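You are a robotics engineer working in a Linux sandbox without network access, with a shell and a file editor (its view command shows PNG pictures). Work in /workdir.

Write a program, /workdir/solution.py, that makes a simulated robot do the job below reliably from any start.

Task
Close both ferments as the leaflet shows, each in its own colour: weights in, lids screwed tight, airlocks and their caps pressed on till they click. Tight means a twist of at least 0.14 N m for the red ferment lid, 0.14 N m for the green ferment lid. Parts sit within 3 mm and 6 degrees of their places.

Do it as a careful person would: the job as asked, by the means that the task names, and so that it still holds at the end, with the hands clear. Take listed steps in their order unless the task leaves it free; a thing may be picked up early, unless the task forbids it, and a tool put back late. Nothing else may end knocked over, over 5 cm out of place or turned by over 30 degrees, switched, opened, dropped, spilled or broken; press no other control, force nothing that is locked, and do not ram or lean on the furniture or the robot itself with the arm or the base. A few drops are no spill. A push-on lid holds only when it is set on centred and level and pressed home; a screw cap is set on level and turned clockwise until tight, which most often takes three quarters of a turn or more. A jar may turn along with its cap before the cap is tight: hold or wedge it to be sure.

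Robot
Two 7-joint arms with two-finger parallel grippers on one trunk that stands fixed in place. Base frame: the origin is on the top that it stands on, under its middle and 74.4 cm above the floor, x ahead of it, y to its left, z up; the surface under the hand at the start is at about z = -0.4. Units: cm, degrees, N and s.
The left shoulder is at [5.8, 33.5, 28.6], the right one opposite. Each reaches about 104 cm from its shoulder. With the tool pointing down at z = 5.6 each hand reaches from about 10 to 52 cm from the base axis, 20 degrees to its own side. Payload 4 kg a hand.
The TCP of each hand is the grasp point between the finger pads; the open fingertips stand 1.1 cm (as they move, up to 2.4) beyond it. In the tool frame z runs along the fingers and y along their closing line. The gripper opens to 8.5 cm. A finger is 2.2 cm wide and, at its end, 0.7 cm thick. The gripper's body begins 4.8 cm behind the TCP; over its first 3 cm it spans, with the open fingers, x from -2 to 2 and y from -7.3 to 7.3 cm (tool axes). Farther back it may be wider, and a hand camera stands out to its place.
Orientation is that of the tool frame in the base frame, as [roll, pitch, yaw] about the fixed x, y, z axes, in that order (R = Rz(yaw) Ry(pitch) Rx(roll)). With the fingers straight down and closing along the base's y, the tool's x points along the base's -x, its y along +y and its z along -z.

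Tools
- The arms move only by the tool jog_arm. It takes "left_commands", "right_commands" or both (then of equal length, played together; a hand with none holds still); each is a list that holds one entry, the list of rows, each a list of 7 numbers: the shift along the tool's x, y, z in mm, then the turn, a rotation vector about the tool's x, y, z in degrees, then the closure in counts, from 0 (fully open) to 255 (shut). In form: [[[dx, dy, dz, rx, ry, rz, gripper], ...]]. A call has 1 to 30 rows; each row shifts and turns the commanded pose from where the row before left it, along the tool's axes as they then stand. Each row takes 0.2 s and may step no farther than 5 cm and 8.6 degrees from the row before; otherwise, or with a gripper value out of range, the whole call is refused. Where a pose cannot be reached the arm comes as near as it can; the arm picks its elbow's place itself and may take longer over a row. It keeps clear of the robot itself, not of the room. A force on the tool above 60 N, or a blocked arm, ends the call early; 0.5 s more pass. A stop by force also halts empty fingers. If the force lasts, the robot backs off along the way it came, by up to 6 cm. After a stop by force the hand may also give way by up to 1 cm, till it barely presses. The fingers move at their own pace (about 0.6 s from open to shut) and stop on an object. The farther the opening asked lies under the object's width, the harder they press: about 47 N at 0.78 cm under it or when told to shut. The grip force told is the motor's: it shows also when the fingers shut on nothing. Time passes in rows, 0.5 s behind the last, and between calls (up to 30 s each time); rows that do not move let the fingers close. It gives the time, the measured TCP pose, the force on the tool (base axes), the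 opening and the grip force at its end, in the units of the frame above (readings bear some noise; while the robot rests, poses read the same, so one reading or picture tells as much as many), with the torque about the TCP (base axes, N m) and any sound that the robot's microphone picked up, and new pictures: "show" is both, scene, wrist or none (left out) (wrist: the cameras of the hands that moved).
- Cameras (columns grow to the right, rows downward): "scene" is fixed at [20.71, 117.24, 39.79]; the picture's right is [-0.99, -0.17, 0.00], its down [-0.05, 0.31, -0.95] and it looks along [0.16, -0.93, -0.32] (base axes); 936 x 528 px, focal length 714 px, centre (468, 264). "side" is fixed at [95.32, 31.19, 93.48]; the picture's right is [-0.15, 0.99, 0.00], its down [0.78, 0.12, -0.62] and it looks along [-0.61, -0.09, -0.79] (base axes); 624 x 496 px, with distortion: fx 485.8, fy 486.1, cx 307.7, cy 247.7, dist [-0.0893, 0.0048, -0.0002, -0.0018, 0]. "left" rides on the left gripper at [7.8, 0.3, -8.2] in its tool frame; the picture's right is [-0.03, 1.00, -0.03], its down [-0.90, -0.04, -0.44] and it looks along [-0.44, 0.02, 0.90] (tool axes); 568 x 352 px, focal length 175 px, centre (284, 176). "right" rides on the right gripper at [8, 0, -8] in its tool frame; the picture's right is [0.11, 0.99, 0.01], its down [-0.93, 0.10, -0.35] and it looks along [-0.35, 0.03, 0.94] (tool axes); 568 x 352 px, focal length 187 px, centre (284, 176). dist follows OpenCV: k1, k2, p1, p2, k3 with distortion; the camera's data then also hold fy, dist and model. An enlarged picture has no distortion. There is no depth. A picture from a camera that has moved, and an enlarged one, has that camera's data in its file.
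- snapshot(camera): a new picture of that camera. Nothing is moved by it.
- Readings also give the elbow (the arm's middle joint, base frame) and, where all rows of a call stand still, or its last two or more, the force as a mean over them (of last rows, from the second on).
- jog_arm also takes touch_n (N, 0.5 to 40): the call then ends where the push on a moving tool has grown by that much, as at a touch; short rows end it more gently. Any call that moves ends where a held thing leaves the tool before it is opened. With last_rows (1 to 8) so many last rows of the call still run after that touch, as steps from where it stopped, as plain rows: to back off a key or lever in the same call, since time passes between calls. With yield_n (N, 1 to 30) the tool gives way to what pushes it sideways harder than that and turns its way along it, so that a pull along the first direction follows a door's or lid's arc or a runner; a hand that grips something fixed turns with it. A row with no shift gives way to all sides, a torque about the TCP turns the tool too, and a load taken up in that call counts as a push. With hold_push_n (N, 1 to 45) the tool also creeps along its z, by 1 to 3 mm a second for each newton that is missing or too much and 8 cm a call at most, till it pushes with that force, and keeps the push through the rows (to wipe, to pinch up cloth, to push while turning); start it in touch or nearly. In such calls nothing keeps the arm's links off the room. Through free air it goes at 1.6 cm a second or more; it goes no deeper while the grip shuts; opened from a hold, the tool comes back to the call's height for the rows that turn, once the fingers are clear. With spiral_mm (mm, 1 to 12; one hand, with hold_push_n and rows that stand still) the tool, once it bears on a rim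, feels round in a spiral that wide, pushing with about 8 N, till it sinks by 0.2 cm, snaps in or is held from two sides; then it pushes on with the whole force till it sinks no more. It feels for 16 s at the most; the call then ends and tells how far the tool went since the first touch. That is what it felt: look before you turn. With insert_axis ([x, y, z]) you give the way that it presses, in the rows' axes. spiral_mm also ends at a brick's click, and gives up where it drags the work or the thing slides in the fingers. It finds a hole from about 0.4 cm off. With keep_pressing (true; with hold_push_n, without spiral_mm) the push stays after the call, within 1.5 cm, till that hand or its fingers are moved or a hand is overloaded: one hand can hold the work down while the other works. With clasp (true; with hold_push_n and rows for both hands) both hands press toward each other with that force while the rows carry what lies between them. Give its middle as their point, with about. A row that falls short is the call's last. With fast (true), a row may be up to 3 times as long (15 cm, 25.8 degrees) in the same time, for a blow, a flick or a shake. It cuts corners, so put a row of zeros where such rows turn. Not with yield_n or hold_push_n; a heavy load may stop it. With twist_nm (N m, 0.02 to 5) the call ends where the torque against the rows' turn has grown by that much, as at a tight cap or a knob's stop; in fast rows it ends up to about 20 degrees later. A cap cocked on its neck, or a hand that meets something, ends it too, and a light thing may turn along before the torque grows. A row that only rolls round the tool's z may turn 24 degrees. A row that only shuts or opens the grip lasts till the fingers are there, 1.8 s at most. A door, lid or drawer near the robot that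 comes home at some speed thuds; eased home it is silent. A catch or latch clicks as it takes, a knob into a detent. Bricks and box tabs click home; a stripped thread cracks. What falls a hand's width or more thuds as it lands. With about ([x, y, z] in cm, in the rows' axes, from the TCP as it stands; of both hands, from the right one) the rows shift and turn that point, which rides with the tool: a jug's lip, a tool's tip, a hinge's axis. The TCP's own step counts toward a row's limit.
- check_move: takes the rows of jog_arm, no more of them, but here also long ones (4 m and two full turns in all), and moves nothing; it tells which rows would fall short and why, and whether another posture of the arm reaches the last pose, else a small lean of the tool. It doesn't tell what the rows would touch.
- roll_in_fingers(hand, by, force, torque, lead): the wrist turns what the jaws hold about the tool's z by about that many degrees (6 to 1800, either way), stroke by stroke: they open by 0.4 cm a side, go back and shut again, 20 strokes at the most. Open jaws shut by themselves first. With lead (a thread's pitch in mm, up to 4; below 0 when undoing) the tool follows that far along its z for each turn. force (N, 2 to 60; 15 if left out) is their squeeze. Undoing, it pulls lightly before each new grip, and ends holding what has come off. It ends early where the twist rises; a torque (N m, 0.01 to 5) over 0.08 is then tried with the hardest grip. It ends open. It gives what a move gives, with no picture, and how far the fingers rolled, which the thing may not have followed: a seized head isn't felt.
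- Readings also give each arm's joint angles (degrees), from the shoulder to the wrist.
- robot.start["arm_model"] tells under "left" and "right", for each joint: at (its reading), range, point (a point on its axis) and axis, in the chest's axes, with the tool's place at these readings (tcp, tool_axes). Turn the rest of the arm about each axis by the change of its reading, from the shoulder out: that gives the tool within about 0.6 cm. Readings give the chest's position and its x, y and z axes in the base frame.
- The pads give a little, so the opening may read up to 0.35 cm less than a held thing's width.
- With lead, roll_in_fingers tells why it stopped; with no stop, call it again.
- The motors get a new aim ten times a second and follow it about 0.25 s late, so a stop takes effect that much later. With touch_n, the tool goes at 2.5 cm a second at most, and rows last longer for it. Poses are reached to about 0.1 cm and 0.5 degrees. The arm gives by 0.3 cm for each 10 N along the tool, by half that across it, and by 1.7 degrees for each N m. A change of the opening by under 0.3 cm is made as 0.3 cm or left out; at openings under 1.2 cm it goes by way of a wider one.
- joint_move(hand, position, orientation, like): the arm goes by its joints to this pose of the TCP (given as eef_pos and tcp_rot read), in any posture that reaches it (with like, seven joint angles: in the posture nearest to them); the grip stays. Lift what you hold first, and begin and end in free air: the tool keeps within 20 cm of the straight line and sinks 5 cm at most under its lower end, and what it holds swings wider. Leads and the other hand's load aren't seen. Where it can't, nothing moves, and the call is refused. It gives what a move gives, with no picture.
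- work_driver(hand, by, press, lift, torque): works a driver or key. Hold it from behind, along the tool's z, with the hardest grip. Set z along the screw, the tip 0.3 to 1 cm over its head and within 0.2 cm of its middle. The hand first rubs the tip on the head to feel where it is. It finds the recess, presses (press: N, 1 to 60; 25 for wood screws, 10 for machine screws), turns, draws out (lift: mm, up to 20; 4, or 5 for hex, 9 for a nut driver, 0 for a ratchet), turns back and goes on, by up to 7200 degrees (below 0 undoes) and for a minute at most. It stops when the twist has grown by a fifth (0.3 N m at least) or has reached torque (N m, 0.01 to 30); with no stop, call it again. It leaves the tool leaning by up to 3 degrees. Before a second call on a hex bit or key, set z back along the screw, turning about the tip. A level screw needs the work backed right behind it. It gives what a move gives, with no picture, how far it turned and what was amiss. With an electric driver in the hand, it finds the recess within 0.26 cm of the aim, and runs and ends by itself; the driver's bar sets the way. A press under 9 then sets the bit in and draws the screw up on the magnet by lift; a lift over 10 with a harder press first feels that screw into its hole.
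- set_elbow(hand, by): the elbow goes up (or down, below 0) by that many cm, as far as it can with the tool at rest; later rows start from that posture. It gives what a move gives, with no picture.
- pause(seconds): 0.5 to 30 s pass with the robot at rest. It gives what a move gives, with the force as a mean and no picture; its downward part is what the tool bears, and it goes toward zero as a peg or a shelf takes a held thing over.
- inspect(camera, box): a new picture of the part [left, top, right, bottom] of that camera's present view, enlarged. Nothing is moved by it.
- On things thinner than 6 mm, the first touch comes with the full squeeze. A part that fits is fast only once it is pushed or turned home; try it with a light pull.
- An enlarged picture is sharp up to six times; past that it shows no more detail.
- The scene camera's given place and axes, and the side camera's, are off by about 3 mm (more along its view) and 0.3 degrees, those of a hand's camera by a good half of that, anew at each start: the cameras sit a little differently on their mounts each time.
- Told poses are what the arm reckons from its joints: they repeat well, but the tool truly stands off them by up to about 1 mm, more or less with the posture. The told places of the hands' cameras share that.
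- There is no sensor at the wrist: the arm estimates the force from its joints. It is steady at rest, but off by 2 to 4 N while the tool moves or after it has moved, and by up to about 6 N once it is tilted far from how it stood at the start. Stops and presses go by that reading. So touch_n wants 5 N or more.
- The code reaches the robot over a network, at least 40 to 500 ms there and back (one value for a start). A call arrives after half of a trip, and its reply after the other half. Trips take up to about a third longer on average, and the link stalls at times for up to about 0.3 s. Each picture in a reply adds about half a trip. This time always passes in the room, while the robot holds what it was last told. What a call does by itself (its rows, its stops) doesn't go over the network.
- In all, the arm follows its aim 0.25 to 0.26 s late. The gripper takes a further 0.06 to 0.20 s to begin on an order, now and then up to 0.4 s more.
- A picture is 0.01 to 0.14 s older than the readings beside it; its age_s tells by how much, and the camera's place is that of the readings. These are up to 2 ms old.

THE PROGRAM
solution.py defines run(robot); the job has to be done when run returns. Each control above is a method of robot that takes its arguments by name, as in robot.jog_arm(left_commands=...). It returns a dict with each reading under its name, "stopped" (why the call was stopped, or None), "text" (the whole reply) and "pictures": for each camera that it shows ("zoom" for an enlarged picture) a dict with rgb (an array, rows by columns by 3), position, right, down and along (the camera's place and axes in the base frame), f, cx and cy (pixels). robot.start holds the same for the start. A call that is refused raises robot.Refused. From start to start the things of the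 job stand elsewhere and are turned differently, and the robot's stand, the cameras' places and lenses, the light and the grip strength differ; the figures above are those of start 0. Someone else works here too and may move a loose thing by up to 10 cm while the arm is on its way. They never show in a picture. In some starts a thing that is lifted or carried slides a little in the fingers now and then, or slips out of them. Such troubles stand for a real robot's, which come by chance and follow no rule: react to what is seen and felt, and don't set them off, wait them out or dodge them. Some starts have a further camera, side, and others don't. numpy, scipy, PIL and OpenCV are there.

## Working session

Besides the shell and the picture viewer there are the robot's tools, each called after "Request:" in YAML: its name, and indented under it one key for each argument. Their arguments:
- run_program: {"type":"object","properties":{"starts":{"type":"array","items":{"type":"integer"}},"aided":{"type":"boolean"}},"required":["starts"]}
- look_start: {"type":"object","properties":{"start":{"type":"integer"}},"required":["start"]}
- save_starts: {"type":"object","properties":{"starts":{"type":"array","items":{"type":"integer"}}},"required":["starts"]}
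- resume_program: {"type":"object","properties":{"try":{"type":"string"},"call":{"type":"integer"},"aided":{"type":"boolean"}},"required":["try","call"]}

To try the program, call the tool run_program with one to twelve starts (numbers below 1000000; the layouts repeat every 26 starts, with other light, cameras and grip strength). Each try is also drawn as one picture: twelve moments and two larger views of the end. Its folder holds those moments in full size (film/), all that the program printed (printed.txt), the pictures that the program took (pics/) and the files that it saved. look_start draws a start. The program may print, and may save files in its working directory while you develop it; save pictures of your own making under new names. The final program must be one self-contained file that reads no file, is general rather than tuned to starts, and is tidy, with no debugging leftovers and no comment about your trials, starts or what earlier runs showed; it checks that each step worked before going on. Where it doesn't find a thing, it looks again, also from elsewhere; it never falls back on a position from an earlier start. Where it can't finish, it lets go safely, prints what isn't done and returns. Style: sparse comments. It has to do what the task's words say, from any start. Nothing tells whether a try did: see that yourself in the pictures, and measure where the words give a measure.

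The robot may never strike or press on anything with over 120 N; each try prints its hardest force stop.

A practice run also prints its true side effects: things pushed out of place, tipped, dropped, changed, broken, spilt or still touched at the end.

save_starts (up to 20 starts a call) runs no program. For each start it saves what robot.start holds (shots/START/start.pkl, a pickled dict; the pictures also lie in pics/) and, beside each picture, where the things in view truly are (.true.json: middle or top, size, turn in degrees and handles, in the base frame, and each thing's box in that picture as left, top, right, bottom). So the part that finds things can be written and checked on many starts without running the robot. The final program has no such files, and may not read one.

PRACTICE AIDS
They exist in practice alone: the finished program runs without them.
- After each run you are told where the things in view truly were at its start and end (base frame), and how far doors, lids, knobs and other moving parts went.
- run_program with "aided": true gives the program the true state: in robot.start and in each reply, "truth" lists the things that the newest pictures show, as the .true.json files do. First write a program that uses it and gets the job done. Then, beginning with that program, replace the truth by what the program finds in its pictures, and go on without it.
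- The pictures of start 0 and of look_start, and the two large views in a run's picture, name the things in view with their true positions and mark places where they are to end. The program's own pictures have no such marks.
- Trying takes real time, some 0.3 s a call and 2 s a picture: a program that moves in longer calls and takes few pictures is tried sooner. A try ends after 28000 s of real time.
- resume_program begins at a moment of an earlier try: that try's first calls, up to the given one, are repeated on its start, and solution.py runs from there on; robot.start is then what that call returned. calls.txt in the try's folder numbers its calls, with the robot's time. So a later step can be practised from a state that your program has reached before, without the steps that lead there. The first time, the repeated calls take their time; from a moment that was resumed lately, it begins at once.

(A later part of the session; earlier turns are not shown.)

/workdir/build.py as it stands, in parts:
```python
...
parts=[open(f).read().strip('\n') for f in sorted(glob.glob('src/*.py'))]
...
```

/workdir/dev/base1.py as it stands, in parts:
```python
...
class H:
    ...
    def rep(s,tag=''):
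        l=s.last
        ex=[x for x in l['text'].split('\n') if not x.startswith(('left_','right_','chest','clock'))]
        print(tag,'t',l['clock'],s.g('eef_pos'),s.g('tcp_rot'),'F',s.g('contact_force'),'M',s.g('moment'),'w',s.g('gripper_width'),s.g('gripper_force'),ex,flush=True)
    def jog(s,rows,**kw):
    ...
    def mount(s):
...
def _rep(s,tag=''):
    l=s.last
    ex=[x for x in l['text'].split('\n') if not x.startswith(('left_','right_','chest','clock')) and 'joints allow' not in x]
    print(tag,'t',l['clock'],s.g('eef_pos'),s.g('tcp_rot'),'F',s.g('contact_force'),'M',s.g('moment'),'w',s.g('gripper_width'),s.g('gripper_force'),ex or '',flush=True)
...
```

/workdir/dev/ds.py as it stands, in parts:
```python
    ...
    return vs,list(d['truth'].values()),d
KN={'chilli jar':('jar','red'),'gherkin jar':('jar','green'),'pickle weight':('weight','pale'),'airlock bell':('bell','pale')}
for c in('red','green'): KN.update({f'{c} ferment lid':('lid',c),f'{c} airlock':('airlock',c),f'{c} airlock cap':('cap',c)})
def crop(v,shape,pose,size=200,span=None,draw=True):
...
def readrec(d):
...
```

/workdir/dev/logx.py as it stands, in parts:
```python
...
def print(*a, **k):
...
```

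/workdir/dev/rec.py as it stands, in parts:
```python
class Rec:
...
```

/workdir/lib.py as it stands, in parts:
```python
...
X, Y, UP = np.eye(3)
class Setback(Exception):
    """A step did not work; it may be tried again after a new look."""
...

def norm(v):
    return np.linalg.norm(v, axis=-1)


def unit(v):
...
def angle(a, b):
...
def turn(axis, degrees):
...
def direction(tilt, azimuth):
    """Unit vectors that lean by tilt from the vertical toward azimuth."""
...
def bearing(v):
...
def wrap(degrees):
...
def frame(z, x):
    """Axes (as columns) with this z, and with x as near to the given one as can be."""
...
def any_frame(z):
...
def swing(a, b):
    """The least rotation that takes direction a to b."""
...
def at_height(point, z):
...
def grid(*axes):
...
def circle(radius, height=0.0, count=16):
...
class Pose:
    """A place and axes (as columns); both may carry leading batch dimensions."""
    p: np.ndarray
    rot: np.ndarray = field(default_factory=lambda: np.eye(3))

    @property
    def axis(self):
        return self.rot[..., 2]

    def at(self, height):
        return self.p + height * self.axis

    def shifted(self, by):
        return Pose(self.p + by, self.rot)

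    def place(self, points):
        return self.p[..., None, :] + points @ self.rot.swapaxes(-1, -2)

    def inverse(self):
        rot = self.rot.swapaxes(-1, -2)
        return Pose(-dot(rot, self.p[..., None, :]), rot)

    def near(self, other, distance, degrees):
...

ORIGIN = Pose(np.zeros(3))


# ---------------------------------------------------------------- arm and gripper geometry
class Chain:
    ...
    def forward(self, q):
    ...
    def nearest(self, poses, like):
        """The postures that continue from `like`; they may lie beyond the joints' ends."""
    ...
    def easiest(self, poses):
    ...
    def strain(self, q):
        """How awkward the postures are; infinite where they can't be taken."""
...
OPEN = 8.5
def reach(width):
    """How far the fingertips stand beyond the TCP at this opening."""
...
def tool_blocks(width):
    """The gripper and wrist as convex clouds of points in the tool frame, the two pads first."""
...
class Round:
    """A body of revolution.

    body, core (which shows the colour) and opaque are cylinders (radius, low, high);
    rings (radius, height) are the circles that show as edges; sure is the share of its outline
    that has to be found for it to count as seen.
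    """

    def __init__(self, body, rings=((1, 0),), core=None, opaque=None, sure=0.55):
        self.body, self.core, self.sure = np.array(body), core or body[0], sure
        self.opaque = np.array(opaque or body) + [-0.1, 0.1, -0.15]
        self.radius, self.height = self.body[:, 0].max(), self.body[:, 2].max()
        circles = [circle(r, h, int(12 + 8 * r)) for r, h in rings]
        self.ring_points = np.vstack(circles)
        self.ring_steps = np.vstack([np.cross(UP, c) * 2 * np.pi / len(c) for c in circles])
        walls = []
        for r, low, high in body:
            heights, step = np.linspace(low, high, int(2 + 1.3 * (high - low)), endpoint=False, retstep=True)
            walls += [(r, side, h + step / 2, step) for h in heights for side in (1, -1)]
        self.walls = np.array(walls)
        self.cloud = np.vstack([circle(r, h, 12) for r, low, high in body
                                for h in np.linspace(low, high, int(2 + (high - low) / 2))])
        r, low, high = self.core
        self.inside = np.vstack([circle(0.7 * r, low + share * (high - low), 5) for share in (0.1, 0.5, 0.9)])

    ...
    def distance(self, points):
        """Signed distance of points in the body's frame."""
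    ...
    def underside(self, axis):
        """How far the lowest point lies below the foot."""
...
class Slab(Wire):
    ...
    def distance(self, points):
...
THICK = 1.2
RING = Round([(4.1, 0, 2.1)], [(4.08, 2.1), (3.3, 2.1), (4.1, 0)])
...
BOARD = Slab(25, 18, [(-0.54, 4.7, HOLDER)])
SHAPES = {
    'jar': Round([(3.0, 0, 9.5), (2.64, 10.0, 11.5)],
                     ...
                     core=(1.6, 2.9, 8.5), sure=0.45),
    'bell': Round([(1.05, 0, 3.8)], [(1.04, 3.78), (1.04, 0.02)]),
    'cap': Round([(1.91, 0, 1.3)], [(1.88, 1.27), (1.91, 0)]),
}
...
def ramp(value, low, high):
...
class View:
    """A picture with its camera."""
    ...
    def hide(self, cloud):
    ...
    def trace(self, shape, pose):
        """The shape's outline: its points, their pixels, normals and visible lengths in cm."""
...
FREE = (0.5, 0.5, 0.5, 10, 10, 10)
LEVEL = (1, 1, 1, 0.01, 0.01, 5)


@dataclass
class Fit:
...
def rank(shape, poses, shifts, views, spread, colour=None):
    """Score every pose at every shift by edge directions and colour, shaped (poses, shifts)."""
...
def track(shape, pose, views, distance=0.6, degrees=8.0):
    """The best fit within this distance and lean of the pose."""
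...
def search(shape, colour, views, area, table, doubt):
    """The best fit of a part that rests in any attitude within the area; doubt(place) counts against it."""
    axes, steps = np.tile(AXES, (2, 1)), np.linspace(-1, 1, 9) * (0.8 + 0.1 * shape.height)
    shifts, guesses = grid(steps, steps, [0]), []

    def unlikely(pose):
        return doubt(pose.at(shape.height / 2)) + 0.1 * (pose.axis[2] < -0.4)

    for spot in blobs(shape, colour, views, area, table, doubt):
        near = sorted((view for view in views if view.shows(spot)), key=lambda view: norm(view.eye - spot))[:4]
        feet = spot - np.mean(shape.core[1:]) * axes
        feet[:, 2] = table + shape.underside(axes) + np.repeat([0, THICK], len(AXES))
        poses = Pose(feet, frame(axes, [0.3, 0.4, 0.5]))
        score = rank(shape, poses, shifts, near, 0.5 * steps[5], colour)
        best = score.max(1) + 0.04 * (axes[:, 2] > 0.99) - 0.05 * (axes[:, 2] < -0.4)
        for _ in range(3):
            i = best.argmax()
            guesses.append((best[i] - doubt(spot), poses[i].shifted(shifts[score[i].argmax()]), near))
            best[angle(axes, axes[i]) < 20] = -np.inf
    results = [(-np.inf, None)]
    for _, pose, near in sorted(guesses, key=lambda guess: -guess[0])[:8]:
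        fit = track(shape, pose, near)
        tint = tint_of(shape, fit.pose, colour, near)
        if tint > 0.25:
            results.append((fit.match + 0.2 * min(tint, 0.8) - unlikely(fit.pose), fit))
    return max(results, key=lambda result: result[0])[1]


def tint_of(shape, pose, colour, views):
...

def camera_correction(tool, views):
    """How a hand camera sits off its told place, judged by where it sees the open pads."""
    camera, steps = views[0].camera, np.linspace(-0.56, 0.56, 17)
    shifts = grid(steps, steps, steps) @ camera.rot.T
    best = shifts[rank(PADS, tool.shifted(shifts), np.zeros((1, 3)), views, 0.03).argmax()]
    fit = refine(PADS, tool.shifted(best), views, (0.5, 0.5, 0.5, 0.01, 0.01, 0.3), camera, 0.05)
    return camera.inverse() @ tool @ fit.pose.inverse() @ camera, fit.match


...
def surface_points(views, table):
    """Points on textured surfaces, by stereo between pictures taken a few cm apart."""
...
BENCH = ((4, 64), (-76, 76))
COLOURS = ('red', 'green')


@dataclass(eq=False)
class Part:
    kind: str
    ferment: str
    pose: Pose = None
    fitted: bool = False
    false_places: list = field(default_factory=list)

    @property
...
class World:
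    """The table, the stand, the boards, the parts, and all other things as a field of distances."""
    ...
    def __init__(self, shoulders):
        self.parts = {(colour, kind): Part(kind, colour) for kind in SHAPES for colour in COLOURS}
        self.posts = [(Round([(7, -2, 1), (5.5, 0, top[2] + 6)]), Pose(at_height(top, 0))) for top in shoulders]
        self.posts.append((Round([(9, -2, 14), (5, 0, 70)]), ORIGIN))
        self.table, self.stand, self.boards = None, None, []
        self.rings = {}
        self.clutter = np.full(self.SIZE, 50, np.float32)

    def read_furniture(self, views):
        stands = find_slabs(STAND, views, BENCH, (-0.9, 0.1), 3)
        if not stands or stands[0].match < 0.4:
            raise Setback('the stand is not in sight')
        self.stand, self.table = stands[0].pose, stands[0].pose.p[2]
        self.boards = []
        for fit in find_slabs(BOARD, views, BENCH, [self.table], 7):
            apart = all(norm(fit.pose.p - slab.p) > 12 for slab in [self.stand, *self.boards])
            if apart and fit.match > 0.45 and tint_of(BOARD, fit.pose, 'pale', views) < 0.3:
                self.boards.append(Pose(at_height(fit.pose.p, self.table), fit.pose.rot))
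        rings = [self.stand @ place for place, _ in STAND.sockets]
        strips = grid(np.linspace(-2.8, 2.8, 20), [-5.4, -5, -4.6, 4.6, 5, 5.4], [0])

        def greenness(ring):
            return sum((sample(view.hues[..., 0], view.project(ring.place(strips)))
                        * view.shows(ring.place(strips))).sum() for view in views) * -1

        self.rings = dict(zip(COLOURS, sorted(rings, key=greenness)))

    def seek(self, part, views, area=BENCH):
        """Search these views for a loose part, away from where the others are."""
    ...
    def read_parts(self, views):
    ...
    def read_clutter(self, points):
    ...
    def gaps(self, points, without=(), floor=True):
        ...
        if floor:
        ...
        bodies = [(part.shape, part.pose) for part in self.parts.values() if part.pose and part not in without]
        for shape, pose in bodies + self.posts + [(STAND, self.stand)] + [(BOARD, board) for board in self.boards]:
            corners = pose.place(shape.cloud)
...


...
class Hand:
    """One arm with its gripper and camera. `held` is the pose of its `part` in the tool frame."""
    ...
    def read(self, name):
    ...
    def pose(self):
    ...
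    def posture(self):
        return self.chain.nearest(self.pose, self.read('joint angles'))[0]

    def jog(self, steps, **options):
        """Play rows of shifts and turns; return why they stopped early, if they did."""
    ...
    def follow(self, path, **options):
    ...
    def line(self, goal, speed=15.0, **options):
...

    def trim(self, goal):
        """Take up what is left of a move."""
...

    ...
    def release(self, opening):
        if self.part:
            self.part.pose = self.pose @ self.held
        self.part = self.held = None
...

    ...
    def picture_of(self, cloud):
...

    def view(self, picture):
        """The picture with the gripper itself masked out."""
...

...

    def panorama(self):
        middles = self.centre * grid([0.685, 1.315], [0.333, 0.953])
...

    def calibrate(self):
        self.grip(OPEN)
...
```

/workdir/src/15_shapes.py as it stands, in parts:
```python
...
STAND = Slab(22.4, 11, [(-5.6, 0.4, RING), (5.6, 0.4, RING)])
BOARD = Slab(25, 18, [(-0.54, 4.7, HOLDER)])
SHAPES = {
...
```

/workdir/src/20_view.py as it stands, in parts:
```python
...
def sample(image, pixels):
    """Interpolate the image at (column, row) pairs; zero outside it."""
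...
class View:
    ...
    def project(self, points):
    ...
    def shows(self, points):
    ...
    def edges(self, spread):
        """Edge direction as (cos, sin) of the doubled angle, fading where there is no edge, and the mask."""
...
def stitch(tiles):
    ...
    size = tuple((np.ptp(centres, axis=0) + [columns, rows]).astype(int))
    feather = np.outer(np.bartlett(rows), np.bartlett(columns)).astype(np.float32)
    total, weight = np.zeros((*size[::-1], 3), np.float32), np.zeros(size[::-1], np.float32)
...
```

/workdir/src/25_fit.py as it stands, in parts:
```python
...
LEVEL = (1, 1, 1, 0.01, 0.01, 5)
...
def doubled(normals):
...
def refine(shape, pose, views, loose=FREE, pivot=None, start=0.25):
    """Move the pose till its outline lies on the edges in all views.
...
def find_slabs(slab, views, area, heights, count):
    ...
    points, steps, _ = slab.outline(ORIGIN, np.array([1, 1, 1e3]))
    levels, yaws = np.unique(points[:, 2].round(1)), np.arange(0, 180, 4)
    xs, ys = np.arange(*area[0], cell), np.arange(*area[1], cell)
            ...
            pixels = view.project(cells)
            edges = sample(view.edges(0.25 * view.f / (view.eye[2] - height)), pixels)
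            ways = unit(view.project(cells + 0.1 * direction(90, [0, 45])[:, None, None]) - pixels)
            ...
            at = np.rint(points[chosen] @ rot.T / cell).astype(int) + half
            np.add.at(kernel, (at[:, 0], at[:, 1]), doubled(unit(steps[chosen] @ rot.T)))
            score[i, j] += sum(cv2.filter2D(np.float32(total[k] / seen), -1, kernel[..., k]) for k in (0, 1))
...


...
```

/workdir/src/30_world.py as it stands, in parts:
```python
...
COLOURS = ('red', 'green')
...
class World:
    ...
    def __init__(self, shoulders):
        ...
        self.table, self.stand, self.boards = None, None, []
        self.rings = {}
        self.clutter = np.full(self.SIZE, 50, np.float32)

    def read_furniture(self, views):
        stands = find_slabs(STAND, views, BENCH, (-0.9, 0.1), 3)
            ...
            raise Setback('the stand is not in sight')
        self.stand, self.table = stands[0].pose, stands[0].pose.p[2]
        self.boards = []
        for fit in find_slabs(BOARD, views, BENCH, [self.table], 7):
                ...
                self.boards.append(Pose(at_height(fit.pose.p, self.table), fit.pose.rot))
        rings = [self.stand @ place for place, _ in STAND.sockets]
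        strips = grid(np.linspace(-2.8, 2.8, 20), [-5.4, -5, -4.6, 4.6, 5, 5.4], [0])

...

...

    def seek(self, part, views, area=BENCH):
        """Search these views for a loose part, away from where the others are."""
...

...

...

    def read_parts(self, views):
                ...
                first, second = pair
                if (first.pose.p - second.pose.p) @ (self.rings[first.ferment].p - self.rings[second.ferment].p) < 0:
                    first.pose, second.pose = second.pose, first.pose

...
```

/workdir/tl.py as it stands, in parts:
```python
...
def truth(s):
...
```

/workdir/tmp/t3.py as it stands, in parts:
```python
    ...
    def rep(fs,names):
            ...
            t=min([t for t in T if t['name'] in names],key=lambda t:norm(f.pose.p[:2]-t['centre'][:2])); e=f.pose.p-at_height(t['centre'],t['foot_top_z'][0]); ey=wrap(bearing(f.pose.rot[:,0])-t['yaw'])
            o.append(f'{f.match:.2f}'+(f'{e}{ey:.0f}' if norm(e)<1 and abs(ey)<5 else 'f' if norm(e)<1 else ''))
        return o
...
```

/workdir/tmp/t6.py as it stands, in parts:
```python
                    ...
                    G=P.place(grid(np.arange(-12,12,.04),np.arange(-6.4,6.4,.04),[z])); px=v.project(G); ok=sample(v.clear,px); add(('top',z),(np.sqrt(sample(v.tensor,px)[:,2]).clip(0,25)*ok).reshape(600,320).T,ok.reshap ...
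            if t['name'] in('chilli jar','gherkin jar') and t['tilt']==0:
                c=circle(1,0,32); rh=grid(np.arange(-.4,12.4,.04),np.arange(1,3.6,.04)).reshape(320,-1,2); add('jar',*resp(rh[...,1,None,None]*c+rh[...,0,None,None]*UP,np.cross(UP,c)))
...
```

View /workdir/tmp/a.png

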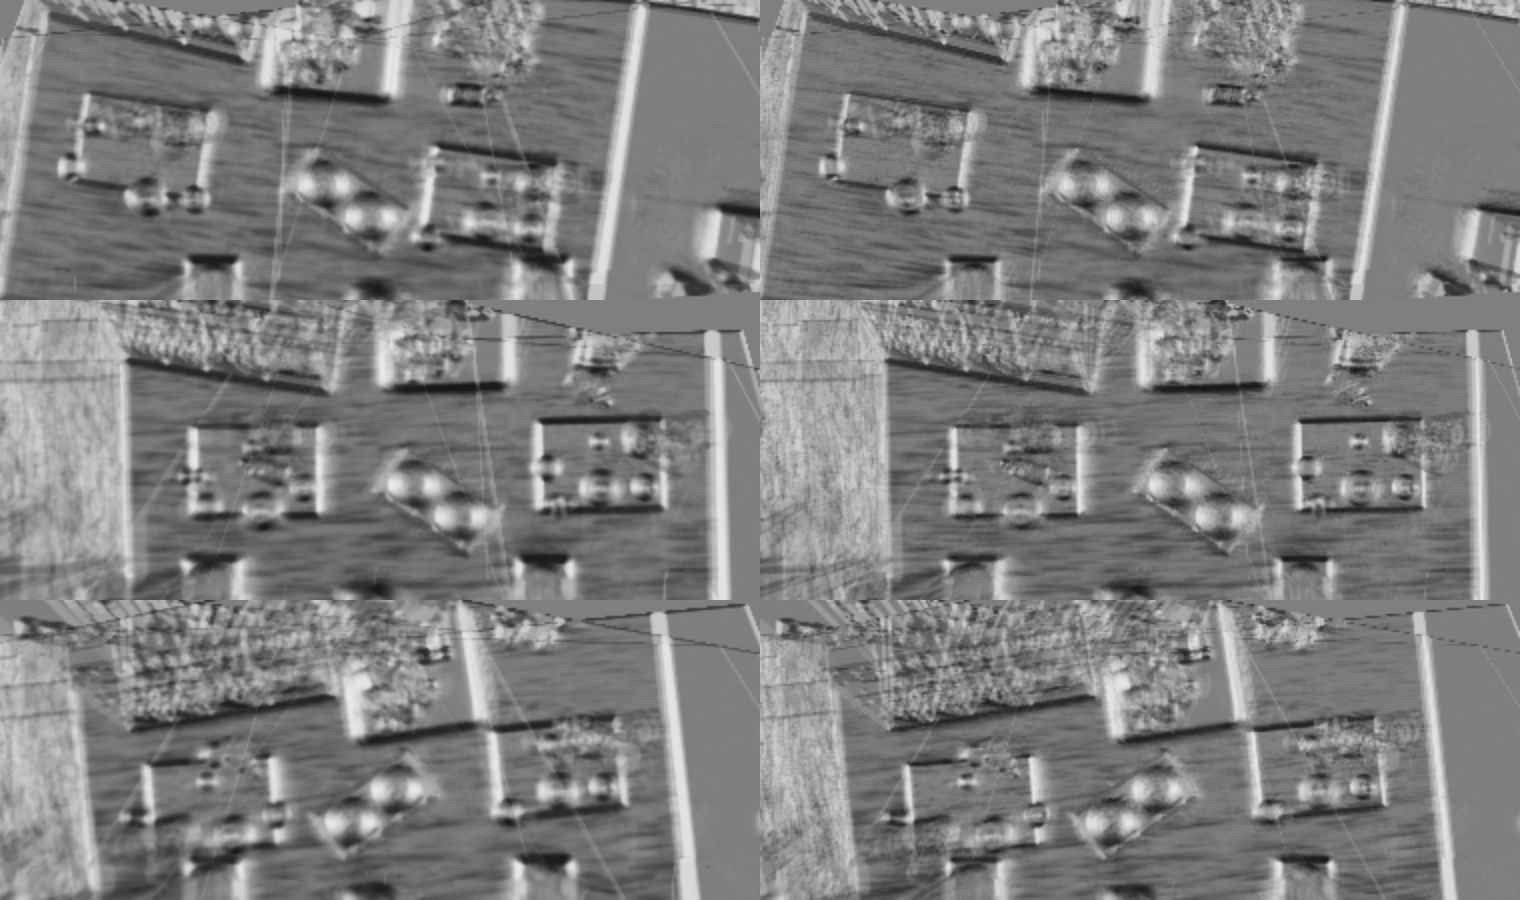

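```bash
cd /workdir && python3 - <<'E'
s=open('src/25_fit.py').read()
s=s.replace("doubled(unit(steps[chosen] @ rot.T)))","doubled(flat[chosen] @ rot.T))")
s=s.replace("    levels, yaws = np.unique(points[:, 2].round(1)),","    flat = steps / np.sqrt(norm(steps))[:, None]\n    levels, yaws = np.unique(points[steps[:, 2] == 0, 2].round(1)),").replace("view.edges(0.25 * view.f","view.edges(0.2 * view.f")
open('src/25_fit.py','w').write(s)
s=open('src/20_view.py').read()
s=s.replace("feather = np.outer(np.bartlett(rows), np.bartlett(columns)).astype(np.float32)","feather = np.float32(np.outer(np.bartlett(rows) + 1e-3, np.bartlett(columns) + 1e-3))")
open('src/20_view.py','w').write(s)
s=open('src/30_world.py').read()
a=s.index("        rings = [self.stand @"); b=s.index("    def seek")
s=s[:a].rstrip()+"\n\n"+s[b:]
s=s.replace('''        self.stand, self.table = stands[0].pose, stands[0].pose.p[2]
''','''
        def redder_first(stand):
            labels = [(stand @ place).place(LABEL) for place, _ in STAND.sockets]
            hues = [[sample(view.hues[..., 0], view.project(label)).mean() for label in labels]
                    for view in views if view.shows(np.vstack(labels)).all()]
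            return sum(first - second for first, second in hues)

        ways = [stands[0].pose @ Pose(np.zeros(3), turn(UP, yaw)) for yaw in (0, 180)]
        ways[1] = ways[1].shifted(ways[0].place(RING_MIDDLE)[0] - ways[1].place(RING_MIDDLE)[0])
        self.stand = refine(STAND, max(ways, key=lambda way: abs(redder_first(way))), views, LEVEL).pose
        self.sockets = dict(zip(COLOURS, STAND.sockets[::1 if redder_first(self.stand) > 0 else -1]))
        self.table = self.stand.p[2]
''').replace("self.rings = {}","self.sockets = {}").replace("self.rings[first.ferment].p - self.rings[second.ferment].p","self.ring(first.ferment).p - self.ring(second.ferment).p")
s=s.replace("    def read_furniture","    def ring(self, colour):\n        return self.stand @ self.sockets[colour][0]\n\n    def read_furniture")
open('src/30_world.py','w').write(s)
s=open('src/15_shapes.py').read()
s=s.replace("BOARD = Slab","RING_MIDDLE = np.array([[0, 0.4, 0]])\nLABEL = grid(np.linspace(-2.9, 2.9, 20), [-5.6, -5.2, -4.8], [0])\nBOARD = Slab")
open('src/15_shapes.py','w').write(s)
E
./py -c pass; export OMP_NUM_THREADS=1; time (./py tmp/t5.py 0 1 3 6 & (sleep 1; ./py tmp/t5.py 13 8 17 19); wait)
```

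```text
Traceback (most recent call last):
  File "/workdir/tmp/t5.py", line 12, in <module>
    print(s,f'{t1-t0:.0f}s {time.time()-t1:.0f}s',len(w.boards),w.rings['red'].p[1]>w.rings['green'].p[1],w.stand.p-at_height(t['centre'],t['foot_top_z'][0]),*o,flush=True)
                                                                ^^^^^^^
AttributeError: 'World' object has no attribute 'rings'. Did you mean: 'ring'?
Traceback (most recent call last):
  File "/workdir/tmp/t5.py", line 12, in <module>
    print(s,f'{t1-t0:.0f}s {time.time()-t1:.0f}s',len(w.boards),w.rings['red'].p[1]>w.rings['green'].p[1],w.stand.p-at_height(t['centre'],t['foot_top_z'][0]),*o,flush=True)
                                                                ^^^^^^^
AttributeError: 'World' object has no attribute 'rings'. Did you mean: 'ring'?

real	0m35.201s
user	1m1.271s
sys	0m3.904s
```

```bash
cd /workdir && sed -i "s/w.rings\['red'\]/w.ring('red')/; s/w.rings\['green'\]/w.ring('green')/" tmp/t5.py; export OMP_NUM_THREADS=1; time (./py tmp/t5.py 0 1 2 3 4 5 6 7 8 9 11 & (sleep 1; ./py tmp/t5.py 12 13 17 19 10 14 15 33 37 18); wait)
```

```text
0 5s 27s 2 True [-0.04  0.08  0.16] red ferment's cap e0.22 150/29; green ferment's cap e0.12 155/27;
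12 5s 29s 2 True [-0.14  0.15 -0.02]
1 5s 29s 2 True [-0.03 -0.07 -0.09] green ferment's weight e1.26 176/0;
13 4s 27s 2 True [0.09 0.08 0.12]
2 4s 27s 2 True [-0.   -0.16 -0.09] green ferment's bell e0.29 9/0;
17 5s 29s 3 True [-0.19 -0.06  0.13] red ferment's jar e0.12 85/90;
3 5s 26s 2 True [-0.02  0.05 -0.  ]
19 5s 28s 2 True [-0.19  0.26 -0.02] red ferment's jar e2.61 107/72;
4 4s 25s 2 True [ 0.    0.12 -0.05]
10 4s 32s 2 True [ 0.01 -0.08 -0.05]
5 5s 27s 2 True [0.05 0.   0.11]
14 5s 33s 2 True [0.03 0.09 0.07]
6 5s 30s 2 True [ 0.02  0.17 -0.13]
15 5s 37s 2 True [ 0.11 -0.09  0.11] red ferment's cap e0.47 1/0;
7 5s 27s 2 True [-0.03  0.01  0.03]
33 5s 34s 2 True [-0.11 -0.1  -0.1 ]
8 5s 30s 2 True [-0.06 -0.12  0.01]
9 4s 27s 2 True [-0.12 -0.13  0.01]
37 5s 34s 2 True [ 0.01 -0.06  0.02]
11 4s 25s 2 True [-0.11 -0.01  0.07]
18 4s 32s 2 True [-0.02  0.02  0.08]
real	6m10.263s
user	11m37.905s
sys	0m22.382s
```

```bash
cd /workdir && python3 - <<'E'
s=open('src/30_world.py').read()
s=s.replace("                self.boards.append(Pose(at_height(fit.pose.p, self.table), fit.pose.rot))\n","                self.boards.append(Pose(at_height(fit.pose.p, self.table), fit.pose.rot))\n        del self.boards[len(COLOURS):]\n")
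s=s.replace('''COLOURS = ('red', 'green')
''','''COLOURS = ('red', 'green')
# Each kind of part: what carries it, the height of its foot on that, and how far it slides in.
SEATS = {
    'jar': (None, 0, 2.1),
    'weight': ('jar', 7.8, 3.7),
    'lid': ('jar', 10.2, 1.3),
    'airlock': ('lid', 0.85, 1.15),
    'bell': ('airlock', 3.5, 5.0),
    'cap': ('airlock', 7.55, 0.95),
}
''')
s=s.replace('''    def read_furniture''','''    def carrier(self, part):
        return self.parts.get((part.ferment, SEATS[part.kind][0]))

    def seat(self, part):
        carrier = self.carrier(part)
        return (carrier.pose if carrier else self.ring(part.ferment)) @ Pose(SEATS[part.kind][1] * UP)

    def read_furniture''')
s=s.replace('''    @property
    def middle(self):''','''    @property
    def entry(self):
        return SEATS[self.kind][2]

    @property
    def middle(self):''')
s+='''
    def hides(self, points, eyes, without):
        """Which points lie behind other parts, for each of the eyes."""
        hidden = np.zeros((len(eyes), len(points)), bool)
        for part in self.parts.values():
            if part.pose and part not in without:
                into = part.pose.inverse()
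                hidden |= part.shape.hides(into.place(points), into.place(eyes)[:, None], part.shape.body)
        return hidden
'''
open('src/30_world.py','w').write(s)
s=open('src/40_hand.py').read()
a=s.index("    def view(self"); b=s.index("    def panorama")
s=s[:a]+'''    def view(self, picture, with_load=False):
        """The picture with the gripper masked out, and with_load its part too."""
        view = View(picture, self.correction)
        for block in tool_blocks(self.width)[:9]:
            view.hide(self.pose.place(block))
        if self.part and with_load:
            for r, low, high in self.part.shape.body:
                view.hide(self.load.place(np.vstack([circle(r + 0.1, low - 0.1), circle(r + 0.1, high)])))
        return view

    def look(self, shape, pose, margin=1.2, with_load=True):
        cloud = (pose.place(shape.cloud)[:, None] + circle(margin, 0, 6)).reshape(-1, 3)
        return self.view(self.picture_of(cloud), with_load)

    def would_see(self, tools, points):
        """Which points would be in the picture with the tool at each of these poses."""
        camera, (columns, rows) = self.pose @ self.mount, 2 * self.centre.astype(int)
        blank = dict(zip(('right', 'down', 'along'), camera.rot.T), position=camera.p, f=self.f,
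                     cx=self.centre[0], cy=self.centre[1], rgb=np.zeros((rows, columns, 3)))
        return self.view(blank, True).shows((self.pose @ tools.inverse()).place(points))

    def snapshot(self):
        return self.view(self.robot.snapshot(camera=self.side)['pictures'][self.side])

'''+s[b:]
s=s.replace('''    @property
    def width(self):''','''    @property
    def load(self):
        return self.pose @ self.held

    @property
    def width(self):''').replace("self.part.pose = self.pose @ self.held","self.part.pose = self.load")
s=s.replace('''    def trim(''','''    def swing_to(self, goal, posture):
        """Go by the joints, where rows don't lead."""
        nudged = Rotation.from_matrix(goal.rot @ turn(Y, 0.01))
        self.readings.update(self.robot.joint_move(hand=self.side, position=goal.p.tolist(), like=posture.tolist(),
                                                   orientation=nudged.as_euler('xyz', degrees=True).tolist()))

    def trim(''')
open('src/40_hand.py','w').write(s)
s=open('src/00_head.py').read()
s=s.replace('''        return Pose(self.p + by, self.rot)
''','''        return Pose(self.p + by, self.rot)

    def advanced(self, by):
        return Pose(self.at(by), self.rot)

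    def spun(self, degrees):
        return Pose(self.p, self.rot @ turn(UP, degrees))
''').replace('''    @property
    def axis(self):''','''    def __post_init__(self):
        batch = np.broadcast_shapes(self.p.shape[:-1], self.rot.shape[:-2])
        self.p, self.rot = np.broadcast_to(self.p, batch + (3,)), np.broadcast_to(self.rot, batch + (3, 3))

    @property
    def axis(self):''').replace("ORIGIN = Pose(np.zeros(3))\n","ORIGIN = Pose(np.zeros(3))\nDOWN = frame(-UP, X)\n")
open('src/00_head.py','w').write(s)
E
cat > src/50_plan.py <<'E'
# ---------------------------------------------------------------- choosing grasps and ways

YAWS = np.arange(0, 360, 15)
TOO_COSTLY = 7


@dataclass
class Grasp:
    """A way to hold a part: `held` is its pose in the tool frame; direct ones allow fitting it."""
    held: Pose
    width: float
    direct: bool
    cost: float


def grasps(kind, width, height, depth, leans, direct, cost=0.0):
    """Grasps with the axis, at this height, lying depth behind the fingertips and leaning off the tool."""
    found = []
    for lean in {wrap(sign * lean) for lean in leans for sign in (1, -1)}:
        tool = Pose(height * UP, DOWN @ turn(Y, lean)).advanced(depth - reach(width))
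        if SHAPES[kind].distance(tool.place(np.vstack(tool_blocks(width)[8:]))).min() > 0.4:
            found.append(Grasp(tool.inverse(), width, direct, cost + 0.5 * min(abs(lean) / 60, 1.5)))
    return found


GRASPS = {
    'jar': (grasps('jar', 6.0, 7.2, 0, [0], True) + grasps('jar', 6.0, 7.8, 1.3, [15, 30, 45], True, 0.4)
            + grasps('jar', 6.0, 6.8, 1.3, range(45, 95, 9), True, 0.3)
            + grasps('jar', 6.0, 5.5, 1.3, range(45, 95, 9), True)),
    'weight': (grasps('weight', 1.38, 1.75, 0, [0], True) + grasps('weight', 1.38, 2.3, 0.5, [20, 40], False)
               + grasps('weight', 4.3, 0.6, 0.4, range(0, 181, 30), False, 0.3)),
    'lid': grasps('lid', 6.1, 0.3, 0, [0], True) + grasps('lid', 6.1, 1.0, 0.4, range(20, 181, 20), False),
    'airlock': (grasps('airlock', 3.2, 5.5, 0, [0], True)
                + grasps('airlock', 3.2, 6.0, 0.9, range(15, 91, 15), True)),
    'bell': (grasps('bell', 2.1, 2.6, 0, [0], True) + grasps('bell', 2.1, 3.1, 0.6, range(15, 91, 15), True)
             + grasps('bell', 2.1, 3.0, 0.3, [45, 60], True, 0.3) + grasps('bell', 2.1, 1.2, 0, [180], False)),
    'cap': grasps('cap', 3.82, 0.3, 0, [0], True) + grasps('cap', 3.82, 0.8, 0.2, range(20, 181, 20), False),
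}


@dataclass
class Pick:
    hand: Hand
    grasp: Grasp
    tool: Pose
    opening: float
    cost: float
    rest: Pose = None

    @property
    def hover(self):
        return self.tool.advanced(-8)


def pinch(gaps, wanted, weight):
    """The cost of gaps that are narrower than wanted; steep once they close."""
    cost = weight * np.maximum(1 - gaps / wanted, 0) ** 2 + 10 * np.maximum(-gaps, 0)
    return cost.max(-1) + 2 * cost.mean(-1)


def crowding(world, tools, opening, without=()):
    """The cost of how near the tool comes to things at each of these poses."""
    blocks = tool_blocks(opening)
    gaps, fingers = world.gaps(tools.place(np.vstack(blocks)), without), sum(map(len, blocks[:4]))
    return pinch(gaps[..., :fingers], 0.5, 1.2) + pinch(gaps[..., fingers:], 2.5, 3)


def effort(hand, tools, also=()):
    """The cost of reaching each pose, and the poses in `also` from it in the same posture."""
    chain = hand.chain
    postures = chain.easiest(tools)
    strains = [chain.strain(postures)] + [chain.strain(chain.nearest(other, postures)) for other in also]
    return np.max(strains, axis=0) + np.abs(postures - hand.posture).max(1) / 700


def placings(world, hand, part, held, width, targets, rise):
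    """The least cost and its tool pose for bringing a held part down from `rise` to any of the targets."""
    tools = targets @ held.inverse()
    costs = effort(hand, tools, [tools.shifted(rise * UP), tools.advanced(-6)])
    able = costs < TOO_COSTLY
    if able.any():
        without = [other for other in world.parts.values() if other is part or other.fitted
                   and other.kind != 'lid' and norm((other.pose.p - targets.p[0])[:2]) < 1]
        costs[able] += np.maximum(crowding(world, tools[able], width + 1, without),
                                  crowding(world, tools[able].advanced(-5), width + 1, without))
    return costs.min(), tools[costs.argmin()]


def goal_of(world, part, held, width):
    """Where the part is let go: on its seat, or as near it as the fingers can follow."""
    seat = world.seat(part)
    if part.kind != 'bell':
        return seat
    free_length = held.inverse().place(tool_blocks(width)[0])[:, 2].min()
    return seat.advanced(part.entry - free_length + 0.15)


def free_spots(world, part):
    """Level places with room to set the part down."""
    spots = [board.place(grid(np.arange(-8, 9, 2), np.arange(-5, 6, 2), [THICK])) for board in world.boards]
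    spots.append(world.stand.place(grid(np.arange(-21, 22, 3), np.arange(-15, 16, 3), [0])))
    chosen = []
    for group in spots:
        around = world.gaps(group[:, None] + np.vstack([circle(r, 3, 8) for r in (1, 3, 5)]), [part]).min(1)
        room = around + 0.2 * world.gaps(group + 6 * UP, [part]) - 0.02 * np.abs(group[:, 0] - 34)
        if around[room.argmax()] > 2:
            chosen.append(group[room.argmax()])
    return chosen


def resting_place(world, hand, part, held, width):
    """The cost, tool pose and final attitude of the best way to set a held part down."""
    lying = [(90, 2.5)] if part.kind in ('jar', 'airlock', 'bell') else []
    tilts = {'airlock': [], 'jar': [0, 8], 'bell': [0, 8]}.get(part.kind, [0, 15, 30, 45])
    options = [(np.inf, None, None)]
    for spot, (tilt, price) in itertools.product(free_spots(world, part), [(t, t / 25) for t in tilts] + lying):
        for rot in turn(Y, [tilt, -tilt][:1 + (tilt > 0)]):
            local = Pose(at_height(-rot[:, 2] * part.shape.height / 2, part.shape.underside(rot[:, 2])), rot)
            cost, tool = placings(world, hand, part, held, width, Pose(spot).spun(YAWS) @ local, 8)
            options.append((cost + price, tool, tool @ held if tilt == 90 else Pose(spot)))
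    return min(options, key=lambda option: option[0])


def picks(world, hand, part, direct):
    """For each grasp, the best way for this hand to take the part from where it is."""
    for grasp in GRASPS[part.kind]:
        if direct and not grasp.direct:
            continue
        tools = Pose(part.pose.p, any_frame(part.pose.axis)).spun(YAWS) @ grasp.held.inverse()
        costs = grasp.cost + effort(hand, tools, [tools.advanced(-8), tools.shifted(8 * UP)])
        costs += 2 * tools.rot[:, 2, 1] ** 2 + 0.004 * norm(part.pose.p - hand.chain.shoulder)
        able = (costs < TOO_COSTLY) & (tools.axis[:, 2] < 0.1)
        if able.any():
            tools, options = tools[able], []
            costs = costs[able] + crowding(world, tools, grasp.width, [part]) / 2
            for slack, price in ((2.2, 0), (1.1, 0.3)):
                opening = grasp.width + slack
                way = [crowding(world, tools.advanced(-back), opening, [part]) for back in (0, 3, 8)]
                total = costs + price + np.max(way, axis=0)
                options.append(Pick(hand, grasp, tools[total.argmin()], opening, total.min()))
            yield min(options, key=lambda pick: pick.cost)


def choose_pick(world, hands, part):
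    """The best pick from which the part can be fitted, or else be set down to be taken anew."""
    best = Pick(None, None, None, 0, 4 * TOO_COSTLY)
    for direct in (True, False):
        detour = 0 if direct else 4
        if best.cost < detour + 1:
            break
        options = [pick for hand in hands for pick in picks(world, hand, part, direct)]
        for pick in sorted(options, key=lambda pick: pick.cost):
            held, width = pick.grasp.held, pick.grasp.width
            if pick.cost + detour > best.cost:
                break
            if direct:
                targets = goal_of(world, part, held, width).spun(YAWS)
                cost, _ = placings(world, pick.hand, part, held, width, targets, part.entry + 5)
            else:
                cost, _, pick.rest = resting_place(world, pick.hand, part, held, width)
            pick.cost += cost + detour
            best = min(best, pick, key=lambda pick: pick.cost)
    if best.hand is None:
        raise Setback(f'no way to take the {part}')
    return best


def route(world, hand, other, goal, posture):
    """Poses that lead to the goal, straight in the joints and raised as far as things require."""
    chain, start = hand.chain, hand.pose
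    cloud = np.vstack(tool_blocks(max(hand.width, hand.opening)))
    if hand.part:
        cloud = np.vstack([cloud, hand.held.place(hand.part.shape.cloud)])
    other_arm = other.chain.spine(other.read('joint angles')[None])[0]
    options = []
    for top in world.table + np.array([0, 14, 20, 27, 35, 45]):
        ends = [Pose(at_height(end.p, max(end.p[2], top)), end.rot) for end in (start, goal)]
        knots = [hand.posture, chain.nearest(ends[0], hand.posture)[0], chain.nearest(ends[1], posture)[0], posture]
        fine = np.vstack([np.linspace(a, b, 40) for a, b in itertools.pairwise(knots)])
        poses = chain.forward(fine)
        steps = poses[:-1].inverse() @ poses[1:]
        rows = np.maximum(norm(steps.p) / 4, np.degrees(Rotation.from_matrix(steps.rot).magnitude()) / 7.5)
        clock = np.concatenate([[0], np.cumsum(rows + 1e-6)])
        ticks = np.linspace(0, clock[-1], int(clock[-1]) + 2)
        postures = np.stack([np.interp(ticks, clock, joint) for joint in fine.T], 1)
        path, spine = chain.forward(postures), chain.spine(postures)
        gaps = world.gaps(path.place(cloud), [hand.part]).min(1)
        gaps = np.minimum(gaps, norm(spine[:, :, None] - other_arm).min((1, 2)) - 16)
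        gaps = np.minimum(gaps, world.gaps(spine[:, 8:16]).min(1) - 2.5)
        cost = pinch(gaps[1:-1, None], 3.5, 3).sum() + 0.1 * len(ticks)
        options.append((cost + np.maximum(-chain.slack(postures), 0).sum(), path))
    return min(options, key=lambda option: option[0])[1]


def vantages(world, hand, shape, pose, tools, count, without):
    """Tool poses, out of these, from which the shape is best seen from different sides; the first is preferred."""
    points = pose.place(shape.ring_points)
    eyes = (tools @ hand.mount).p
    seen = hand.would_see(tools, points) & ~world.hides(points, eyes, without)
    costs = effort(hand, tools) + 0.02 * norm(tools.p - tools.p[0]) + 3 * (1 - seen.mean(1))
    cloud = np.vstack(tool_blocks(hand.width) + ([hand.held.place(hand.part.shape.cloud)] if hand.part else []))
    costs += pinch(world.gaps(tools.place(cloud), [hand.part]), 3, 4)
    chosen = []
    for _ in range(count):
        chosen.append(costs.argmin())
        costs += 4 * ramp(angle(eyes - pose.p, eyes[chosen[-1]] - pose.p), 24, 5)
    return [tools[i] for i in reversed(chosen)]
E
cat > src/60_job.py <<'E'
# ---------------------------------------------------------------- the job

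STATIONS = (((32, 53, 49), (34, 41, 0), 25), ((46, 28, 49), (35, 31, 0), 0), ((28, 7, 49), (32, 19, 0), 25))
ASIDE = np.vstack([np.zeros(3), circle(4, 0, 8), circle(8.5, 1, 8), circle(10, 6, 8)])
SQUEEZE = 0.9


class Job:
    def __init__(self, robot):
        self.robot, self.readings = robot, dict(robot.start)
        self.hands = [Hand(robot, self.readings, side) for side in ('left', 'right')]
        self.world = World([hand.chain.shoulder for hand in self.hands])

    # ------------------------------------------------------------ moving about

    def other(self, hand):
        return self.hands[hand is self.hands[0]]

    def travel(self, hand, goal):
        chain = hand.chain
        postures = np.vstack([chain.nearest(goal, hand.posture), chain.easiest(goal)])
        posture = postures[np.argmin(chain.strain(postures) + [0, 1])]
        if chain.slack(posture) < 0:
            raise Setback(f'out of reach for the {hand.side} hand')
        if stop := hand.follow(route(self.world, hand, self.other(hand), goal, posture)):
            raise Setback(f'the {hand.side} hand was stopped on its way: {stop}')
        if not hand.pose.near(goal, 3, 12):
            hand.swing_to(goal, posture)

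    def park(self, hand):
        place = np.array([16, 62, 40]) * hand.mirror
        rest = Pose(place, frame(-UP, place - hand.chain.shoulder))
        if not hand.pose.near(rest, 3, 12):
            self.travel(hand, rest)

    def make_way_for(self, hand):
        self.park(self.other(hand))

    def ease(self, hand, goal, speed=1.5, touch=8):
        """Move gently toward the goal till something is touched; return how far it still is."""
        way = unit(goal.p - hand.pose.p)
        for _ in range(3):
            before = hand.read('contact_force')
            if not hand.line(goal, speed, touch_n=touch) or norm(hand.read('contact_force') - before) > touch / 2:
                break
        return (goal.p - hand.pose.p) @ way

    # ------------------------------------------------------------ looking

    def survey(self):
        panoramas, triples = [], []
        for hand in self.hands:
            if hand.pose.p[2] < 35:
                hand.line(Pose(at_height(hand.pose.p, 37), hand.pose.rot))
        for hand in self.hands:
            self.make_way_for(hand)
            for eye, aim, pitch in STATIONS:
                eye, rot = eye * hand.mirror, frame(np.subtract(aim, eye) * hand.mirror, X) @ turn(Y, 10)
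                self.travel(hand, Pose(eye - rot @ hand.mount.p, rot))
                if hand.correction is ORIGIN:
                    hand.calibrate()
                panoramas.append(hand.panorama())
                rot = rot @ turn(Y, pitch)
                triples.append([])
                for shift in (0, -7 * X, 7 * Y * hand.mirror):
                    hand.line(Pose(eye + shift - rot @ hand.mount.p, rot))
                    triples[-1].append(hand.snapshot())
        self.world.read_furniture(panoramas)
        self.world.read_parts(panoramas)
        self.world.read_clutter(np.vstack([surface_points(triple, self.world.table) for triple in triples]))

    def watch(self, hand, shape, pose, tools, count=2, margin=1.2, without=()):
        views = []
        for tool in vantages(self.world, hand, shape, pose, tools, count, [hand.part, *without]):
            self.travel(hand, tool)
            views.append(hand.look(shape, pose, margin))
        return views

    def hunt(self, part):
        """Search the surroundings of where the part was last, and failing that the whole bench."""
        if part.pose:
            spot = Pose(at_height(part.middle, self.world.table + THICK))
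            tools = Pose(spot.p + np.vstack([circle(r, 29, 8) for r in (5, 14)]))[:, None] @ ORIGIN.spun(YAWS[::4])
            tools = Pose(tools.p.reshape(-1, 3), tools.rot.reshape(-1, 3, 3) @ DOWN) @ Pose(-8 * X)
            hand = min(self.hands, key=lambda hand: np.sort(effort(hand, tools))[10])
            self.make_way_for(hand)
            hand.grip(OPEN)
            views = self.watch(hand, PATCH, spot, tools, 3, without=self.world.parts.values())
            fit = self.world.seek(part, views, spot.p[:2, None] + [-15, 15])
            if fit and fit.match > part.shape.sure:
                part.pose = fit.pose
                return
            part.false_places.append(part.middle)
        self.survey()
        if not part.pose:
            raise Setback(f'the {part} is not in sight')

    def confirm(self, part, views):
        """Measure a loose part in close views; tell whether it is still there in the last of them."""
        shape = part.shape
        flipped = part.pose @ Pose(shape.flip * UP, DOWN)
        fits = [track(shape, pose, views, 0.7, 10) for pose in ([part.pose] if shape.bore else [part.pose, flipped])]
        fit = max(fits, key=lambda fit: fit.match - 0.1 * (fit.pose.axis[2] < -0.2))
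        fit = refine(shape, fit.pose, views, start=0.1)
        newest = refine(shape, fit.pose, views[-1:], FIXED, start=0.05)
        if min(fit.match, 1.3 * newest.match) < shape.sure or tint_of(shape, fit.pose, part.colour, views) < 0.15:
            return False
        part.pose = fit.pose
        if angle(fit.pose.axis, UP) < (1.5 if part.kind == 'airlock' else 7):
            upright = Pose(fit.pose.at(shape.height / 2) - shape.height / 2 * UP)
            part.pose = refine(shape, upright, views, LEVEL, start=0.1).pose
        return True

    def find_closed_end(self, hand, part):
        """Look at both ends of a lying cup, and turn its pose round if need be."""
        ends, hollows = [part.pose, part.pose @ Pose(part.shape.height * UP, DOWN)], []
        for end in ends:
            eyes = part.middle + 22 * direction(*grid([42, 30], bearing(-end.axis) + np.array([0, -25, 25])).T)
            rots = turn(UP, YAWS[::2]) @ DOWN
            tools = Pose(np.repeat(eyes, len(rots), 0), np.tile(rots, (len(eyes), 1, 1))) @ Pose(-hand.mount.p)
            view, = self.watch(hand, part.shape, end, tools, 1, without=[part])
            hollows.append(hollowness(part.shape, track(part.shape, end, [view], 0.5, 6).pose, view))
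        part.pose = ends[np.argmax(hollows)]

    def check_load(self, hand):
        """Measure how the part lies in the fingers, which leave it free only to slide and to pitch."""
        shape, tool = hand.part.shape, hand.pose
        view = hand.look(shape, hand.load, with_load=False)
        pitches, steps = np.arange(-24, 25, 3), np.linspace(-1.2, 1.2, 17)
        poses, shifts = tool @ Pose(np.zeros(3), turn(Y, pitches)) @ hand.held, grid(steps, [0], steps) @ tool.rot.T
        score = rank(shape, poses, shifts, [view], 0.06) - 0.003 * np.abs(pitches)[:, None] - 0.06 * norm(shifts)
        i, j = np.unravel_index(score.argmax(), score.shape)
        fits = [refine(shape, pose, [view], IN_FINGERS, tool, 0.12) for pose in (hand.load, poses[i].shifted(shifts[j]))]
        fit = fits[int(fits[1].match > fits[0].match + 0.05)]
        if fit.match > 0.6 * shape.sure:
            hand.held = tool.inverse() @ fit.pose

    def check_carrier(self, hand, part, hover):
        """Measure what the part goes onto, with the arm that brings it."""
        world, carrier = self.world, self.world.carrier(part)
        stack = [other for other in world.parts.values() if other.fitted and other.ferment == part.ferment]
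        pose = carrier.pose if carrier else world.ring(part.ferment)
        shape = {None: RING, 'jar': JAR_IN_RING}.get(SEATS[part.kind][0]) or carrier.shape
        views = self.watch(hand, shape, pose, hover.shifted(ASIDE), without=stack)
        rough = track(shape, pose, views, 0.6, 0).pose
        pose = pose.shifted(rough.at(shape.height / 2) - pose.at(shape.height / 2))
        fit = refine(shape, pose, views, (1, 1, 1, 1, 1, 1) if shape is SHAPES['airlock'] else LEVEL, start=0.12)
        if fit.match < 0.75 * shape.sure:
            raise Lost(f'the place for the {part} is not where it was')
        if carrier:
            for other in stack:
                other.pose = other.pose.shifted(fit.pose.p - carrier.pose.p) if other is not carrier else other.pose
            carrier.pose = fit.pose
        else:
            world.stand = world.stand.shifted(fit.pose.p - world.ring(part.ferment).p)

    # ------------------------------------------------------------ taking and setting down

    def approach(self, part):
        """Get a hand over the part, looking closely, till plan and sight agree."""
        pick, views = choose_pick(self.world, self.hands, part), []
        hand = pick.hand
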